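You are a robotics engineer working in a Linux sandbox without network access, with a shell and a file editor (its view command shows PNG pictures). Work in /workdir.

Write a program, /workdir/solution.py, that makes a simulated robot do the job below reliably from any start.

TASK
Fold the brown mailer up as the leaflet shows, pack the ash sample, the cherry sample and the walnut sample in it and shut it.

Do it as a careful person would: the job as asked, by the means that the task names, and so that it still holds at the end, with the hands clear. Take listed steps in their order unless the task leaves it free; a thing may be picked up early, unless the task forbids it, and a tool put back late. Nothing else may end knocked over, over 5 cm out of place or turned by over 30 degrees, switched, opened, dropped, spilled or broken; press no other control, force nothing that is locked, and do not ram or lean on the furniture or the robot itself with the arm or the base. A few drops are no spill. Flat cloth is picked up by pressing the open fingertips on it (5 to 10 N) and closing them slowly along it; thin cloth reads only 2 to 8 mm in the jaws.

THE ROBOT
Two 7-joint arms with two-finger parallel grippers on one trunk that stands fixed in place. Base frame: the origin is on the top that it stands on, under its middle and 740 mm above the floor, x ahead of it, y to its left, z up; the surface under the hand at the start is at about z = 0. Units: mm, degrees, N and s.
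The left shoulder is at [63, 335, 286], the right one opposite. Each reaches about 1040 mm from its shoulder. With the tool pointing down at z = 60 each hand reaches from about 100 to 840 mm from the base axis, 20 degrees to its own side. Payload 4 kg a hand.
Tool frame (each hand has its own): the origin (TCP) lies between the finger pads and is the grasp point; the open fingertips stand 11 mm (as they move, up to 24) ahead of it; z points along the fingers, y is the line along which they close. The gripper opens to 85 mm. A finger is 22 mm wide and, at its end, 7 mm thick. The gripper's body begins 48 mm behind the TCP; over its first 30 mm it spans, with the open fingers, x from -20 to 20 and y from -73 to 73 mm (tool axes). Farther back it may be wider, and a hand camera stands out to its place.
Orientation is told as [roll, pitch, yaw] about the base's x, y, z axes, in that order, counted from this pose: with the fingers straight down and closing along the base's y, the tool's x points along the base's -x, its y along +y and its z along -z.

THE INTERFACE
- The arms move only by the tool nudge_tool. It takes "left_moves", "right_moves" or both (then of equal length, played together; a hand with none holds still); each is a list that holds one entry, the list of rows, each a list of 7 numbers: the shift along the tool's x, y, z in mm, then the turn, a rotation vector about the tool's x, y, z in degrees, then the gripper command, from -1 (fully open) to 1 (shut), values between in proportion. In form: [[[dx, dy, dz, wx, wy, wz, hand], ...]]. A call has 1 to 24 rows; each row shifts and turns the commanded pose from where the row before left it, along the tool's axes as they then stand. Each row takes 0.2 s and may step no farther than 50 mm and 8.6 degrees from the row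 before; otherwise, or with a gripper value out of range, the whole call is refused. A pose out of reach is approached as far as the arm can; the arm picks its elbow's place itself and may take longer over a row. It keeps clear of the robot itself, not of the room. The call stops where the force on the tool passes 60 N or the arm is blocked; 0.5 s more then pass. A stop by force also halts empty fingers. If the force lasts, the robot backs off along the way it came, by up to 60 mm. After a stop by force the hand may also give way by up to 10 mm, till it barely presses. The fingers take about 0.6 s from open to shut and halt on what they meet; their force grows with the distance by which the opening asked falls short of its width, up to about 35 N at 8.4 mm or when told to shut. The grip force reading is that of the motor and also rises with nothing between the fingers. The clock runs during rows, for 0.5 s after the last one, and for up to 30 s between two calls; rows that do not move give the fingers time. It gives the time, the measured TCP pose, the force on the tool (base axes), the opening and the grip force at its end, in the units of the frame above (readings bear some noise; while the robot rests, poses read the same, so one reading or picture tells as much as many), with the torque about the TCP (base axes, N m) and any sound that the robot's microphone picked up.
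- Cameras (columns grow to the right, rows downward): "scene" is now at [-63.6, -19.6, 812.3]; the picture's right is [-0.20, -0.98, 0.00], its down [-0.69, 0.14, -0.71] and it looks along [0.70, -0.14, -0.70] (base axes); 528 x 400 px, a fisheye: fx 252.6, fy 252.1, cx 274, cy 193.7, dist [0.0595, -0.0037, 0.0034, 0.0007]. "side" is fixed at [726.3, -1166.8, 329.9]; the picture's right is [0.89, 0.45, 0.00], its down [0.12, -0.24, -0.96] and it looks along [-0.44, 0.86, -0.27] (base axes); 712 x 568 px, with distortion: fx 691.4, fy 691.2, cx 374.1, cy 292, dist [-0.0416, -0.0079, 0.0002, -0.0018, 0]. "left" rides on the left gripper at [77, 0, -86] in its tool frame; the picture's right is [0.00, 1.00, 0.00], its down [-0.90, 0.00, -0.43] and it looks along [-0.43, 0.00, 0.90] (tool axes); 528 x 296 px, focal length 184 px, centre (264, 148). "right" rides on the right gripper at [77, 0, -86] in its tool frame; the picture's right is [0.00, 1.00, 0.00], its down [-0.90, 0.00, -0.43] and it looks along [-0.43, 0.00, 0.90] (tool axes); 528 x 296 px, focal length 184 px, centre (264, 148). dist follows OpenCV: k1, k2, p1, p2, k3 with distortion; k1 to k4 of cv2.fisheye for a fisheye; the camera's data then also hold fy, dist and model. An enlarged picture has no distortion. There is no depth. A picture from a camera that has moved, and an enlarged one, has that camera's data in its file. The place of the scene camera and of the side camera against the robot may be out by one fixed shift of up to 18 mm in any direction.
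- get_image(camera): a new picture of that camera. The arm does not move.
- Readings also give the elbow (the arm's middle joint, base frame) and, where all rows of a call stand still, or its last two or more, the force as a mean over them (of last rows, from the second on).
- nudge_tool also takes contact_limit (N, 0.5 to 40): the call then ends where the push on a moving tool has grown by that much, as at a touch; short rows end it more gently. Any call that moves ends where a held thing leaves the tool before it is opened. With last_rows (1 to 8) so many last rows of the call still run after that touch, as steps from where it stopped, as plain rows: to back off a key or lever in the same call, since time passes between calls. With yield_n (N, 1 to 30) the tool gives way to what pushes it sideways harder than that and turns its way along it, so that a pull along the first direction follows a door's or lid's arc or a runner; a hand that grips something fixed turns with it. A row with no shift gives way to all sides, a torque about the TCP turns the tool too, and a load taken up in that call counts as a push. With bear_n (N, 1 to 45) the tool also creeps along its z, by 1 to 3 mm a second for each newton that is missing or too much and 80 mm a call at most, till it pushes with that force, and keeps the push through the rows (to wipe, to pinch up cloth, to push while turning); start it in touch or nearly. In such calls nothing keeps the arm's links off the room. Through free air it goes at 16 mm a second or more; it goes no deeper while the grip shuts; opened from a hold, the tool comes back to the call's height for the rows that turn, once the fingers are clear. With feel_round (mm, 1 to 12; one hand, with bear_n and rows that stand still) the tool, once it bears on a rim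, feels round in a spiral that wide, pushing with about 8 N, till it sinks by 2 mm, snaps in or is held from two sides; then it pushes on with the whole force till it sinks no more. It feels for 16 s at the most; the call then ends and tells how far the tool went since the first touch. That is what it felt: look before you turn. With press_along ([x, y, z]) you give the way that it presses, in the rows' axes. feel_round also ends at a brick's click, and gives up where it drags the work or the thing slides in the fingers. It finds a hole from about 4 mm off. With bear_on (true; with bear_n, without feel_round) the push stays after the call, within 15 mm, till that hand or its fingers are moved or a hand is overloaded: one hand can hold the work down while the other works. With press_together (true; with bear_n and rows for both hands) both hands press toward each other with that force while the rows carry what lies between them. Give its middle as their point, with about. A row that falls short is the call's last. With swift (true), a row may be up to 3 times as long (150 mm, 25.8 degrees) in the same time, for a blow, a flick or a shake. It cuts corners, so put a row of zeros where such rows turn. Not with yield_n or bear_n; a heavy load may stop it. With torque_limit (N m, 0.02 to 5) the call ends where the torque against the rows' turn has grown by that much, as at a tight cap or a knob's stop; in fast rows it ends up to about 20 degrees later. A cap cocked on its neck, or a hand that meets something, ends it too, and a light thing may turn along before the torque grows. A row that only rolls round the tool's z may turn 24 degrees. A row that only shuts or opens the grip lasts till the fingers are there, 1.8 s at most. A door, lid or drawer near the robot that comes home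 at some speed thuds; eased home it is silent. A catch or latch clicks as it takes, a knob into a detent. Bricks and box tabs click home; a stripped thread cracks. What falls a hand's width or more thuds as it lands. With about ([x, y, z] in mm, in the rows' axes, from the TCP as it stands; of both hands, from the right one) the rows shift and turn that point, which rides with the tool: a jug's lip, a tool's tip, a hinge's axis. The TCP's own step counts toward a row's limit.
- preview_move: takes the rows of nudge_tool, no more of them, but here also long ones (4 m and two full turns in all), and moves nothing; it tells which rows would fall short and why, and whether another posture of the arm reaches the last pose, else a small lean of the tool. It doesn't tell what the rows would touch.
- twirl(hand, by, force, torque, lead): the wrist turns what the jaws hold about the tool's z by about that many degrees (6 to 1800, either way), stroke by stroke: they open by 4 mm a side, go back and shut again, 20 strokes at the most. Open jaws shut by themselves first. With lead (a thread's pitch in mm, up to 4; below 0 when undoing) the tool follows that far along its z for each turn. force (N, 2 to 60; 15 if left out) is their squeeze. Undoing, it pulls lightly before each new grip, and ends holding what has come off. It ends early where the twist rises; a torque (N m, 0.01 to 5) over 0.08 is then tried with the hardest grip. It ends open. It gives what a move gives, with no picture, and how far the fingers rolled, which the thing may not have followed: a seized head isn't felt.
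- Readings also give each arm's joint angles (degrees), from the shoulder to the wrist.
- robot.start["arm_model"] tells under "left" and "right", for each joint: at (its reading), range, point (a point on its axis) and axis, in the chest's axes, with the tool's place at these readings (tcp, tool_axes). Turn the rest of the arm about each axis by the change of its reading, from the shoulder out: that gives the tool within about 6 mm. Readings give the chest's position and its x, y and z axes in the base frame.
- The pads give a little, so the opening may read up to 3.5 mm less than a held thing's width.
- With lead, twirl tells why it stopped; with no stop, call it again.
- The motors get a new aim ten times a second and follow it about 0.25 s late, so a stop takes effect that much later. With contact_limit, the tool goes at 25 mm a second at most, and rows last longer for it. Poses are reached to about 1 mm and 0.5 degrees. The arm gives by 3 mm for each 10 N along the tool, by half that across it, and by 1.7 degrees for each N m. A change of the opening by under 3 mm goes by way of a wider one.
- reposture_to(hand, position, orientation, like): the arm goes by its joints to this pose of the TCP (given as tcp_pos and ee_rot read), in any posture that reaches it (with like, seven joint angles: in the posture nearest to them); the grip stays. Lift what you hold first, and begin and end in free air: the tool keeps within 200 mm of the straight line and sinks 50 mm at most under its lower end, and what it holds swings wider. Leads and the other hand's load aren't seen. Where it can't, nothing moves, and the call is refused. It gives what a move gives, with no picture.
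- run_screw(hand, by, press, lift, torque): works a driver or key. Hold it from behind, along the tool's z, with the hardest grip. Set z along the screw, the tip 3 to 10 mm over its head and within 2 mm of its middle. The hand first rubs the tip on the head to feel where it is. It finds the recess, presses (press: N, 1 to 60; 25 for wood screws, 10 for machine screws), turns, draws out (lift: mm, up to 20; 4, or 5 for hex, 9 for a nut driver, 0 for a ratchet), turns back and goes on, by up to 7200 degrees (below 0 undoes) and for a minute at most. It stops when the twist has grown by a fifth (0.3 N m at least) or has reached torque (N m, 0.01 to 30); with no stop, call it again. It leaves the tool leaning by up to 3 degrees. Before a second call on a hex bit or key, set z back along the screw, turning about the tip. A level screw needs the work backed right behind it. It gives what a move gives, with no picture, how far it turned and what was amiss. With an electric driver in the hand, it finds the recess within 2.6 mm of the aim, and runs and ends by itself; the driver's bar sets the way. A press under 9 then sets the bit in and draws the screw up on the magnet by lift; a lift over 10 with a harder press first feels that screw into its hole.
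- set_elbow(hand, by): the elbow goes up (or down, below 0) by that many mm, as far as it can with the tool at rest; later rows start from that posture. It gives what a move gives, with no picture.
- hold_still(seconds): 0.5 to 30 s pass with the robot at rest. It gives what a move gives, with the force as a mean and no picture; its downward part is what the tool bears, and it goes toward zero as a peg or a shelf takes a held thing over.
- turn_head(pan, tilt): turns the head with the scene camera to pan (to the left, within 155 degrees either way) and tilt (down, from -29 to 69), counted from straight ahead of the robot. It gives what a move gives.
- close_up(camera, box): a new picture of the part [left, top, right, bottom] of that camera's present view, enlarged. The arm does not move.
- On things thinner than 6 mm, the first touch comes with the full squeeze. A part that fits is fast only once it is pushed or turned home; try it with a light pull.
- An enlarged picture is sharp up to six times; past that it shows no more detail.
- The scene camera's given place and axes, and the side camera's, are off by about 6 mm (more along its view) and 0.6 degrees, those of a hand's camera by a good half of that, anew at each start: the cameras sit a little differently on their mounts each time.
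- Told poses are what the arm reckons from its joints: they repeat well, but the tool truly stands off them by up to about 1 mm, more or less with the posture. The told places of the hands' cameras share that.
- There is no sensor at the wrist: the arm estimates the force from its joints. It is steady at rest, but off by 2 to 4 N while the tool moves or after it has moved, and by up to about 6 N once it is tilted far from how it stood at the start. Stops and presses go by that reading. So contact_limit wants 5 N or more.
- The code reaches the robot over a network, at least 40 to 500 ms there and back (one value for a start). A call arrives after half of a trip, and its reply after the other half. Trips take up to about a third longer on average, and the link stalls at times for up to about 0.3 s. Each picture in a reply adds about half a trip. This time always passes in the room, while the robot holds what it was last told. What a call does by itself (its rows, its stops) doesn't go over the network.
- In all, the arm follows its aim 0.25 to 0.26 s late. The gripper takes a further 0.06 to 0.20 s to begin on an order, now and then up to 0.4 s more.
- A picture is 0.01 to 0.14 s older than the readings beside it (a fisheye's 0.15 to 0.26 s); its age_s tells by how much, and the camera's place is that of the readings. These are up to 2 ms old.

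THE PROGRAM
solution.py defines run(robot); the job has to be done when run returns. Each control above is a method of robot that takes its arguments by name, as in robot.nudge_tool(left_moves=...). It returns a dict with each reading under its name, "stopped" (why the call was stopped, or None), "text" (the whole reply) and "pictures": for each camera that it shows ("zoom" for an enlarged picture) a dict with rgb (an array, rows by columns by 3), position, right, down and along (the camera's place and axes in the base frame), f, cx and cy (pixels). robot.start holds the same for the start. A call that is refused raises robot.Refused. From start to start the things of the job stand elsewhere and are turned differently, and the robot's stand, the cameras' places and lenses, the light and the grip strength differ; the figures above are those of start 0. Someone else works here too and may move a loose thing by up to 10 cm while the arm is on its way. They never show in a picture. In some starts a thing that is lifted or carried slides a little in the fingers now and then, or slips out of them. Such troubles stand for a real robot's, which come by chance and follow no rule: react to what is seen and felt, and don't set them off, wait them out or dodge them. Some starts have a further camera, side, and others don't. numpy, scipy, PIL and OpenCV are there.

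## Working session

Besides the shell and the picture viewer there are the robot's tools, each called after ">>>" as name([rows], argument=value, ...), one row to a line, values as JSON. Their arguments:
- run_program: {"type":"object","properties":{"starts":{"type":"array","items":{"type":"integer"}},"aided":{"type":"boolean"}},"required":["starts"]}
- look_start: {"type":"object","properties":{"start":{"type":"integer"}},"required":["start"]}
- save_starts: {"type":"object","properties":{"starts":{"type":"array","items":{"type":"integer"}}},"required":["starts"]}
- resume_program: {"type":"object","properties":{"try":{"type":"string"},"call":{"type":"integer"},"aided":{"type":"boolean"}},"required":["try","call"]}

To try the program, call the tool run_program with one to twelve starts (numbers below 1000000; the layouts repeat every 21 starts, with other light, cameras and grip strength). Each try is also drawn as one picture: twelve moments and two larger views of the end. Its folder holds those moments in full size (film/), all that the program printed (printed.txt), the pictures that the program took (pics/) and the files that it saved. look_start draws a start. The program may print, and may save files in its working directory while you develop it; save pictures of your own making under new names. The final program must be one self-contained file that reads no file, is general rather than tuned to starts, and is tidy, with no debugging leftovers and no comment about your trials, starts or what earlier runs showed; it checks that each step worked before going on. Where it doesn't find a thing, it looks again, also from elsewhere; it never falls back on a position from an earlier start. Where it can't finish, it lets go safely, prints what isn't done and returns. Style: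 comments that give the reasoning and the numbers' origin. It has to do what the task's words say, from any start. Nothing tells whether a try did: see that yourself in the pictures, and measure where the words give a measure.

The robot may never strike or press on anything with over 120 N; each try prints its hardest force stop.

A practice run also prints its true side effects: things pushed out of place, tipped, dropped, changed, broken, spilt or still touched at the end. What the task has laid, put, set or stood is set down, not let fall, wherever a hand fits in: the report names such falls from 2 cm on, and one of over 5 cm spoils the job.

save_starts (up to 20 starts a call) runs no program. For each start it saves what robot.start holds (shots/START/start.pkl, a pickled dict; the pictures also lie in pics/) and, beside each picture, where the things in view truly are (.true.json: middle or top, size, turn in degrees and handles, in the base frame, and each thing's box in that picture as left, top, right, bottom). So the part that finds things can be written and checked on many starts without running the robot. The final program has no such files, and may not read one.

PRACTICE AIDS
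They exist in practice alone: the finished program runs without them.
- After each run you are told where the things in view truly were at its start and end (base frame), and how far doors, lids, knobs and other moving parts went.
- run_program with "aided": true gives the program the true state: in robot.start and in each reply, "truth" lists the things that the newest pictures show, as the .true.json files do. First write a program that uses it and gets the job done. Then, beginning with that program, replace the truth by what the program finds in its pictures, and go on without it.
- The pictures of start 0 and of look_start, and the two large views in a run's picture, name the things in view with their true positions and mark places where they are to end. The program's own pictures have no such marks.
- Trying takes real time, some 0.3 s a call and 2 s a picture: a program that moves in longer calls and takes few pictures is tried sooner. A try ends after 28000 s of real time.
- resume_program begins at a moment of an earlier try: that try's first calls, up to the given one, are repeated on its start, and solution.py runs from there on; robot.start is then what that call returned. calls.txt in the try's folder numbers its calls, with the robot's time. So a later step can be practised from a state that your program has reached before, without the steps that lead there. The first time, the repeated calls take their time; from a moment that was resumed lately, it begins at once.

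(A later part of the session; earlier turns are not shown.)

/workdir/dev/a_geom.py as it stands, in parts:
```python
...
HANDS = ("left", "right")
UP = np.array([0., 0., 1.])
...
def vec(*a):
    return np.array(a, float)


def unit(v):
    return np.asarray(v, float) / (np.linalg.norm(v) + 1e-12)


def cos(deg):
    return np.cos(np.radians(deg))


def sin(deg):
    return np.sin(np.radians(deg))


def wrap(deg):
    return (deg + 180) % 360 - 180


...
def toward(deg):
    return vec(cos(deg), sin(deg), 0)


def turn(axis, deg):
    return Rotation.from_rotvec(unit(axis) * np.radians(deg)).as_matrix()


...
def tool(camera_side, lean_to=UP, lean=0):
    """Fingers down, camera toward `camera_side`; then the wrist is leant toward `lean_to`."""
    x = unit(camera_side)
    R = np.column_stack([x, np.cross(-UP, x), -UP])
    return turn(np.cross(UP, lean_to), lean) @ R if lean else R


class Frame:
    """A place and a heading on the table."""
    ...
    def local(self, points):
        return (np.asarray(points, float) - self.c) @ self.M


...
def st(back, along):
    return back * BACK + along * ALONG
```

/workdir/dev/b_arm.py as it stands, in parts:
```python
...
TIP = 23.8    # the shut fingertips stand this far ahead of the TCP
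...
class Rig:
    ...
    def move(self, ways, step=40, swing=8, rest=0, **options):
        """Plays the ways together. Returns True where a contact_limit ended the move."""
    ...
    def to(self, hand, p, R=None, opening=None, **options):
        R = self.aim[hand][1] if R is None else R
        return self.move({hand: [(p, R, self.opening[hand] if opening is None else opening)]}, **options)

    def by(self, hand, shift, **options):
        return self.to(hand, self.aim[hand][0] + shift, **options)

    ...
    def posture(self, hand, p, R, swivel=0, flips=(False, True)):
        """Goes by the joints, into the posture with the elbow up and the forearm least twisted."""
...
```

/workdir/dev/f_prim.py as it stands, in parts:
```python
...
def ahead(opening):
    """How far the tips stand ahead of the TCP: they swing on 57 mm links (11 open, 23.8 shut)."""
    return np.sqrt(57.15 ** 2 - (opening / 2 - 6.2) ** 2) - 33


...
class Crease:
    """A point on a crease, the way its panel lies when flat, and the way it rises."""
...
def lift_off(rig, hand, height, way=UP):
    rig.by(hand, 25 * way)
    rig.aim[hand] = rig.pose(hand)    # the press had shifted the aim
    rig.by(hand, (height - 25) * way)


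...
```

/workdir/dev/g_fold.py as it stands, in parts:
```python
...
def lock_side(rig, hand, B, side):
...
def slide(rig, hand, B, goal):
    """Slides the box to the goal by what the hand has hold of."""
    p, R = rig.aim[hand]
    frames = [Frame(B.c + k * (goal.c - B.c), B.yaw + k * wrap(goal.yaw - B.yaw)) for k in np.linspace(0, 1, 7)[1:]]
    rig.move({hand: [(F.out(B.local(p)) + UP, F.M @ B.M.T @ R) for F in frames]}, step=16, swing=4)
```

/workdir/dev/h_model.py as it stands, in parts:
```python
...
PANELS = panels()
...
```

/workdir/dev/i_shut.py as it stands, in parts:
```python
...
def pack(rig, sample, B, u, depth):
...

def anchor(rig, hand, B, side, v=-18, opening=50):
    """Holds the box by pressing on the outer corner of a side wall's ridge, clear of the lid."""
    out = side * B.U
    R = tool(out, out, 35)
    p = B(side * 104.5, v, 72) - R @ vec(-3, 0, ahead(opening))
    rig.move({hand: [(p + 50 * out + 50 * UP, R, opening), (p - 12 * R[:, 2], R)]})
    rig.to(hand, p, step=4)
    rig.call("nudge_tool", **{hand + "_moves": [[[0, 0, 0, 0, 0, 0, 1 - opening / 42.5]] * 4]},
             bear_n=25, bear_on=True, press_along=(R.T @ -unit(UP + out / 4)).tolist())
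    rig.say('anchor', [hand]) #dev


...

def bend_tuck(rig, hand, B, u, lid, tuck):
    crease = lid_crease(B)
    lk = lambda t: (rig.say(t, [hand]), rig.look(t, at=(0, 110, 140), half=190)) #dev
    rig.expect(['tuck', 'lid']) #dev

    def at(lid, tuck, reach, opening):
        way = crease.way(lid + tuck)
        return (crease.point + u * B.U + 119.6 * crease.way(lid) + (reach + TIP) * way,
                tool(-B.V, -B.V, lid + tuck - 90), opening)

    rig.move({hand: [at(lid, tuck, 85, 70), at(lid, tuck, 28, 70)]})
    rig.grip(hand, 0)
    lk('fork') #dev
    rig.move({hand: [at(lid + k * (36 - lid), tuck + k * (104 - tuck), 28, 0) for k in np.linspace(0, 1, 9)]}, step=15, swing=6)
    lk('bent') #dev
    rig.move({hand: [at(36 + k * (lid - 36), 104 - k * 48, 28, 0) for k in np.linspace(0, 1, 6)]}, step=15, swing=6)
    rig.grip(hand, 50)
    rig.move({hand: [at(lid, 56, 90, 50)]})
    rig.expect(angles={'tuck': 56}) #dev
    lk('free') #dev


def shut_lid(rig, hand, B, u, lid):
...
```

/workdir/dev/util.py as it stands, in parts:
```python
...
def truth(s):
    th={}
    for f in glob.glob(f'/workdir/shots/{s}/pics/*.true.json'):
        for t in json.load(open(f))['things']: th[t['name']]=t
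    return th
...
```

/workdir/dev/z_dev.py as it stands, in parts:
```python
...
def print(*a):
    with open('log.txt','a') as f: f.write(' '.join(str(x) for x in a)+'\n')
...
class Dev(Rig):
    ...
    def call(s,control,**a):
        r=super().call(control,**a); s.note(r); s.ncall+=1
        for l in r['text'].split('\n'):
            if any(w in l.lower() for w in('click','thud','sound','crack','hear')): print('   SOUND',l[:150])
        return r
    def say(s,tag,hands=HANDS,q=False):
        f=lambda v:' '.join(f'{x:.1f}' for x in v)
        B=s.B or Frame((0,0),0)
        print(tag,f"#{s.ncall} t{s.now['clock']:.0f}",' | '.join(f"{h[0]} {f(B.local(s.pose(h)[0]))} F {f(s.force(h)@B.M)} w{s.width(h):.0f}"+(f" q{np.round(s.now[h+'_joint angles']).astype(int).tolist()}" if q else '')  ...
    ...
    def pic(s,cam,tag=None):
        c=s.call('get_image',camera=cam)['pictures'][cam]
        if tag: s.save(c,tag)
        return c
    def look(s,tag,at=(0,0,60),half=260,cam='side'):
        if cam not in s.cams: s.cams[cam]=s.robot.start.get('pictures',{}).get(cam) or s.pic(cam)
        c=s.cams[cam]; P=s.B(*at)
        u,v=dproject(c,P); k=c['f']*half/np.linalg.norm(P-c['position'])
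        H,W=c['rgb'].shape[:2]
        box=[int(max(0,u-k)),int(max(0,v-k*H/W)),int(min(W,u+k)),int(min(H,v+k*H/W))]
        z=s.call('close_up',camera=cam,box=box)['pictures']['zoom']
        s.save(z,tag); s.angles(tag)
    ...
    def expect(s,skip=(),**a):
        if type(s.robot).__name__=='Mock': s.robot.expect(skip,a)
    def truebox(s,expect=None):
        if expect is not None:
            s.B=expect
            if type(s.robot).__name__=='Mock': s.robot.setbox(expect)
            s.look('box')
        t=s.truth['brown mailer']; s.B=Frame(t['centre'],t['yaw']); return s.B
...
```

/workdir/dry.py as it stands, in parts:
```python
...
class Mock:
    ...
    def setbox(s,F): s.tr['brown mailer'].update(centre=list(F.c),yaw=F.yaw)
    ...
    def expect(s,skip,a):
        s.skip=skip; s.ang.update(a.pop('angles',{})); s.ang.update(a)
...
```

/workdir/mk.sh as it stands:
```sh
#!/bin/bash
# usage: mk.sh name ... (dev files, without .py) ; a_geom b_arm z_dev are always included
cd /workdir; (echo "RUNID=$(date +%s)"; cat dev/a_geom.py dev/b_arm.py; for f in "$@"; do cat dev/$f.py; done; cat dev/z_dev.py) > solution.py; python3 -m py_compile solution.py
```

```bash
cd /workdir && python3 - <<'EOF'
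s=open('dev/i_shut.py').read()
a=s.index('def anchor('); b=s.index('def bend_tuck(')
s=s[:a]+'''def anchor(rig, hand, B, side):
    """Holds the box by pressing on the outer corner of a side wall's ridge, clear of the lid."""
    out = side * B.U
    R = tool(-B.V, out, 35)
    p = B(side * 104, -18, 72) - TIP * R[:, 2]
    rig.move({hand: [(p + 50 * out + 60 * UP, R, 0), (p - 12 * R[:, 2], R)]})
    rig.to(hand, p, step=4)
    rig.call("nudge_tool", **{hand + "_moves": [[[0, 0, 0, 0, 0, 0, 1]] * 4]},
             bear_n=25, bear_on=True, press_along=(R.T @ -unit(UP + out / 5)).tolist())
    rig.say('anchor', [hand]) #dev


def by_the_wall(B, side, opening):
    """The pose that pinches a side wall near the front, leant away from the lid."""
    R = tool(-B.V, -B.V, 17)
    return B(side * 99.4, -28, 44) - ahead(16) * R[:, 2], R, opening


def take_wall(rig, hand, B, side):
    p, R, w = by_the_wall(B, side, 40)
    rig.move({hand: [(p - 70 * R[:, 2], R, w), (p, R)]}, step=25)
    rig.grip(hand, 0)
    rig.say('wall', [hand]) #dev


def leave_wall(rig, hand):
    rig.grip(hand, 34)
    rig.by(hand, -85 * rig.aim[hand][1][:, 2])


def lid_crease(B):
    return Crease(B(0, 67.5, 70.5), B.V)


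def wing(rig, hand, B, side, lid, share):
    holder = HANDS[hand == "left"]
    grip, axes = B.local(rig.aim[holder][0]), B.M.T @ rig.aim[holder][1]
    lk = lambda t: (rig.say(t), rig.look(t, at=(side * 60, 70, 130), half=170)) #dev
    rig.expect([('wing', side)]) #dev

    def frame(slant):
        yaw = B.yaw + side * share * (slant - 32)
        return Frame(B(side * 91.3, 67.5) - turn(UP, yaw) @ vec(side * 91.3, 67.5, 0), yaw)

    def at(lid, bend, slant, back=0):
        F = frame(slant)
        out, crease = side * F.U, lid_crease(F)
        across = out * cos(slant) - F.V * sin(slant)
        way = out * sin(slant) + F.V * cos(slant)
        R = tool(way, way, 42)
        front = 45 * vec(cos(bend), sin(bend)) + 1.5 * vec(sin(bend), -cos(bend))
        opening = (front[1] + 1.5) / sin(slant)
        behind = crease.point + 70 * crease.way(lid) - (1.5 + back) * crease.way(lid + 90) \\
            + (91.3 + front[0] - opening * cos(slant)) * out
        return behind + opening / 2 * across - R @ vec(-10, 0, ahead(opening)), R, opening

    def play(steps, **options):
        ways = {hand: [at(*step) for step in steps]}
        if share:
            ways[holder] = [(frame(step[2]).out(grip), frame(step[2]).M @ axes) for step in steps]
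        rig.move(ways, **options)
        rig.expect(box=frame(steps[-1][2])) #dev

    first, out = at(lid, 45, 32, 45), side * B.U
    rig.move({hand: [(first[0] + 80 * out + 40 * UP, *first[1:]), (first[0] + 60 * out, *first[1:]), first]})
    lk('under') #dev
    rig.expect([('wing', side), 'lid', 'tuck']) #dev
    play([(lid + k * (90 - lid), 45 + 20 * k, 32 + 13 * k) for k in np.linspace(0, 1, 6)], step=14)
    lk('up') #dev
    rig.expect([('wing', side), 'lid'], angles={'lid': 5}) #dev
    roll = [(90, bend, slant) for bend, slant in ((78, 50), (90, 55), (105, 62), (120, 70), (137, 79), (153, 88))]
    play(roll[:3], step=10, swing=4); lk('half') #dev
    play(roll[3:], step=10, swing=4)
    lk('rolled') #dev
    rig.call("hold_still", seconds=9)
    play(roll[-2:0:-1] + [(90, 72, 47), (70, 65, 45), (45, 65, 45, 10)], step=14, swing=5)
    rig.expect(angles={'lid': -30, ('wing', side): 90}) #dev
    rig.by(hand, 90 * side * frame(45).U + 20 * UP)
    lk('free') #dev
    return frame(45)


'''+s[b:]
open('dev/i_shut.py','w').write(s)
s=open('dev/z_dev.py').read()
s=s.replace("""        if type(s.robot).__name__=='Mock': s.robot.expect(skip,a)""","""        if 'box' in a:
            s.B=a['box']
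            if type(s.robot).__name__=='Mock': s.robot.setbox(a['box'])
        elif type(s.robot).__name__=='Mock': s.robot.expect(skip,a)""")
open('dev/z_dev.py','w').write(s)
EOF
cat > dev/e22.py <<'EOF'
import os
STATION2=Frame(st(22,557),119)
S3=eval(os.environ.get('S3','(30,620,90)')); STATION3=Frame(st(*S3[:2]),S3[2])
W2=eval(os.environ.get('W2','(-50,575,36)')); W2=Frame(st(*W2[:2]),W2[2])
def tang(b,n,d):
    return d if type(b.robot).__name__=='Mock' else b.truth['brown mailer '+n]['now']
def lidang(b,d): return tang(b,'back wall',85)+tang(b,'lid',d)
def p1(b):
    B=b.truebox(STATION2); b.opening['left']=10; b.opening['right']=0
    lock_side(b,'left',B,1)
    b.move({'right':[(B(-60,-50,170),tool(-B.V)),(B(-260,20,170),tool(-B.U,-B.U,15))]})
    b.grip('left',34); b.by('left',-30*b.aim['left'][1][:,2]); B=b.truebox(B); b.expect(); take_wall(b,'left',B,1); B=b.truebox(B); b.say('WING1',q=True)
    wing(b,'right',B,-1,lidang(b,-44),0); b.say('q',q=True); B=b.truebox()
def p2(b):
    B=b.truebox(STATION2)
    leave_wall(b,'left'); b.to('left',B(200,-40,200),tool(-B.V))
    b.to('right',B(-190,-40,170),tool(-B.V)); take_wall(b,'right',B,-1); B=b.truebox(B)
    b.expect(list(PANELS)); slide(b,'right',B,W2); B=b.truebox(W2); b.expect()
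    way=toward(B.yaw+58); b.posture('left',B(200,190,230),tool(way,way,42),10); b.say('WING2',q=True)
    B=wing(b,'left',B,1,lidang(b,-30),1); b.say('q',q=True); B=b.truebox(B)
    b.by('left',60*UP)
    b.expect(list(PANELS)); slide(b,'right',B,STATION3); B=b.truebox(STATION3); b.expect(); leave_wall(b,'right')
def p3(b):
    b.pic('scene'); B=b.truebox(STATION3); b.say('PACK',q=True)
    for name,u,depth in(('ash',57.5,11),('cherry',-57.5,11),('walnut',0,8)):
        t=b.truth[name+' sample']; pack(b,Frame(t['centre'],t['yaw']),B,u,depth)
    b.pic('right','packed'); B=b.truebox()
    for n in('ash','cherry','walnut'): print(n,B.local(b.truth[n+' sample']['centre']),wrap(b.truth[n+' sample']['yaw']-B.yaw))
def p4(b):
    B=b.truebox(STATION3)
    b.to('right',B(-120,20,300),tool(-B.V))
    b.posture('left',B(200,-18,180),tool(-B.V,B.U,35),10); anchor(b,'left',B,1); B=b.truebox(B); b.say('TUCK')
    bend_tuck(b,'right',B,-20,lidang(b,-30),tang(b,'tuck flap',26)); b.say('q',q=True); B=b.truebox()
    b.to('right',b.aim['right'][0]+10*UP,tool(-B.U))
    shut_lid(b,'right',B,0,lidang(b,-30)); b.say('q',q=True)
    lift_off(b,'left',70,unit(UP+B.U)); b.call('hold_still',seconds=5); b.look('end',at=(0,0,50),half=170)
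def main(b):
    if type(b.robot).__name__=='Mock':
        B=b.truebox(STATION2); R=tool(-B.V,B.V,15); b.posture('left',B(99.4,32,50),R); b.grip('left',10); b.posture('right',B(-51,0,108),tool(-B.U)); b.grip('right',0)
        b.expect(angles={'front':85,'back':85,'lid':-44,'tuck':26,**{(n,s):90 for n in('outer','top','inner','front ear','back ear') for s in(1,-1)}})
    for p in PHASES: p(b)
PHASES=[p1,p2,p3,p4]
EOF
unset S3; ./mk.sh c_blank h_model d_steer f_prim g_fold i_shut e22;  (R=3 timeout 400 python3 dry.py 17 1 |cut -c1-250 >/tmp/a & C=18-150 timeout 400 python3 dry.py 17 1 |cut -c1-250 >/tmp/b; wait); cat /tmp/a /tmp/b
```

```text
ok
calls 132 clock 187 elbow s max 254
WORST (joint+20, wall-30) left arm right 23 #8; hand hand 16 #9; left leaflet 40 #48; right joint 37 #108
#20 p1 left arm right 23
#23 p1/take_wall l tip (front ear, 1) 0; l finger (front ear, 1) 0; l tip (outer, 1) 0; l finger (outer, 1) 0; l link (outer, 1) 6; l finger (top, 1) 0; l link (top, 1) 4; l tip (inner, 1) 0; l finger (inner, 1) 0; l link (inner, 1) 6
#31 p1/wing/play r link tuck 1
#34 p1/wing/play r link tuck 3
#43 p2/take_wall r tip (front ear, -1) 0; r finger (front ear, -1) 0; r tip (outer, -1) 0; r finger (outer, -1) 0; r link (outer, -1) 6; r finger (top, -1) 0; r link (top, -1) 4; r tip (inner, -1) 0; r finger (inner, -1) 0; r link (inner, -1) 6
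#50 p2/wing/play r tip (front ear, -1) 0; r finger (front ear, -1) 0; r tip (outer, -1) 0; r finger (outer, -1) 0; r link (outer, -1) 7; r finger (top, -1) 0; r link (top, -1) 5; r tip (inner, -1) 0; r finger (inner, -1) 0; r link (inner, -1) 7; r fi
#52 p2/wing/play r tip (front ear, -1) 0; r finger (front ear, -1) 0; r tip (outer, -1) 0; r finger (outer, -1) 0; r finger (top, -1) 0; r link (top, -1) 7; r tip (inner, -1) 0; r finger (inner, -1) 0; r finger front 0; r tip front 0
#54 p2/wing/play r tip (front ear, -1) 0; r finger (front ear, -1) 0; r tip (outer, -1) 0; r finger (outer, -1) 0; r link (outer, -1) 7; r finger (top, -1) 0; r link (top, -1) 6; r tip (inner, -1) 0; r finger (inner, -1) 0; r finger front 0; r tip fr
#57 p2/wing/play l link tuck 3; r tip (front ear, -1) 0; r finger (front ear, -1) 0; r tip (outer, -1) 0; r finger (outer, -1) 0; r link (outer, -1) 6; r finger (top, -1) 0; r link (top, -1) 5; r tip (inner, -1) 0; r finger (inner, -1) 0; r link (inn
#74 p3/pack r link (top, 1) 7; r link (inner, 1) 6
#85 p3/pack r link (top, -1) 7; r link (inner, -1) 6
#104 p4/anchor l tip (outer, 1) 1; l tip (top, 1) 1; l tip (front ear, 1) 7; l tip (inner, 1) 5
#105 p4/anchor l tip (front ear, 1) 7; l tip (outer, 1) 1; l tip (top, 1) 1; l tip (inner, 1) 5
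#124 p4/shut_lid r tip front 6
ok
calls 132 clock 187 elbow s max 254
```

>>> resume_program(try="042_start17", call=191, aided=true)

```text
start 17: the program ran to its end; ended at 566 s after 95 calls; force stops 0; side effects: sample cherry was dropped, not set down; cherry sample was let fall 13 cm into its place; picture: runs/044_start17/film.png
truly, at the start (base frame, mm): brown mailer middle [282.0, -366.0, 2.0], turned -170.0 degrees; ash sample middle [453.0, -730.0, 8.0], turned 83.0 degrees; brown mailer inside top [282.0, -370.0, 3.0], turned -170.0 degrees; cherry sample middle [518.0, -658.0, 8.0], turned 145.0 degrees; walnut sample middle [663.0, -526.0, 8.0], turned -173.0 degrees; leaflet middle [531.0, -78.0, 133.0], turned -41.0 degrees; brown mailer left lid wing middle [432.0, -532.0, 2.0], turned to 0.0 degrees (shut 90.0, open 0.0); brown mailer left front ear middle [390.0, -249.0, 2.0], turned to -0.0 degrees (shut 90.0, open 0.0); brown mailer lid middle [316.0, -553.0, 2.0], turned to 0.0 degrees (shut 90.0, open 0.0); brown mailer left back ear middle [424.0, -436.0, 2.0], turned to 0.0 degrees (shut 90.0, open 0.0); brown mailer tuck flap middle [333.0, -642.0, 2.0], turned to -0.0 degrees (shut 90.0, open 0.0); brown mailer back wall middle [299.0, -460.0, 2.0], turned to -0.0 degrees (shut 90.0, open 0.0); brown mailer front wall middle [264.0, -272.0, 2.0], turned to 0.0 degrees (shut 90.0, open 0.0); brown mailer left outer wall middle [417.0, -341.0, 2.0], turned to 0.0 degrees (shut 90.0, open 0.0); brown mailer right lid wing middle [200.0, -575.0, 2.0], turned to 0.0 degrees (shut 90.0, open 0.0); brown mailer left wall top middle [455.0, -334.0, 2.0], turned to 0.0 degrees (shut 90.0, open 0.0)
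truly, at the end (base frame, mm): brown mailer middle [485.0, -368.0, 2.0], turned 62.0 degrees; ash sample middle [455.0, -401.0, 11.0], turned 156.0 degrees; brown mailer inside top [482.0, -366.0, 3.0], turned 62.0 degrees; cherry sample middle [583.0, -482.0, 8.0], turned -142.0 degrees; walnut sample middle [461.0, -412.0, 27.0], turned 172.0 degrees; brown mailer right lid wing middle [492.0, -238.0, 131.0], turned to 1.4 degrees (shut 90.0, open 0.0); brown mailer right wall top middle [533.0, -280.0, 71.0], turned to 77.2 degrees (shut 90.0, open 0.0); brown mailer tuck flap middle [453.0, -351.0, 216.0], turned to 26.1 degrees (shut 90.0, open 0.0); leaflet middle [531.0, -78.0, 133.0], turned -41.0 degrees; brown mailer right back ear middle [503.0, -264.0, 35.0], turned to 89.6 degrees (shut 90.0, open 0.0); brown mailer right outer wall middle [534.0, -277.0, 36.0], turned to 89.7 degrees (shut 90.0, open 0.0); brown mailer right inner wall middle [531.0, -283.0, 38.0], turned to 102.1 degrees (shut 90.0, open 0.0); brown mailer right front ear middle [565.0, -298.0, 37.0], turned to 89.6 degrees (shut 90.0, open 0.0); brown mailer left lid wing middle [413.0, -435.0, 129.0], turned to 87.3 degrees (shut 90.0, open 0.0); brown mailer lid middle [435.0, -341.0, 130.0], turned to 5.2 degrees (shut 90.0, open 0.0); brown mailer back wall middle [431.0, -339.0, 36.0], turned to 89.5 degrees (shut 90.0, open 0.0)
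truly, parts that move: brown mailer left lid wing turns from 90 (shut) to 0 (open) degrees: 0 at the start, -0.6 to 150.8 on the way, 87.3 at the end; brown mailer left front ear turns from 90 (shut) to 0 (open) degrees: -0 at the start, -0 to 90.8 on the way, 89.5 at the end; brown mailer lid turns from 90 (shut) to 0 (open) degrees: 0 at the start, -43.4 to 26.9 on the way, 5.2 at the end; brown mailer left back ear turns from 90 (shut) to 0 (open) degrees: 0 at the start, 0 to 90.8 on the way, 89.5 at the end; brown mailer tuck flap turns from 90 (shut) to 0 (open) degrees: -0 at the start, -0 to 30.9 on the way, 26.1 at the end; brown mailer back wall turns from 90 (shut) to 0 (open) degrees: -0 at the start, -0 to 89.9 on the way, 89.5 at the end; brown mailer front wall turns from 90 (shut) to 0 (open) degrees: 0 at the start, 0 to 85.1 on the way, 84.6 at the end; brown mailer left outer wall turns from 90 (shut) to 0 (open) degrees: 0 at the start, 0 to 90.4 on the way, 89.6 at the end
```

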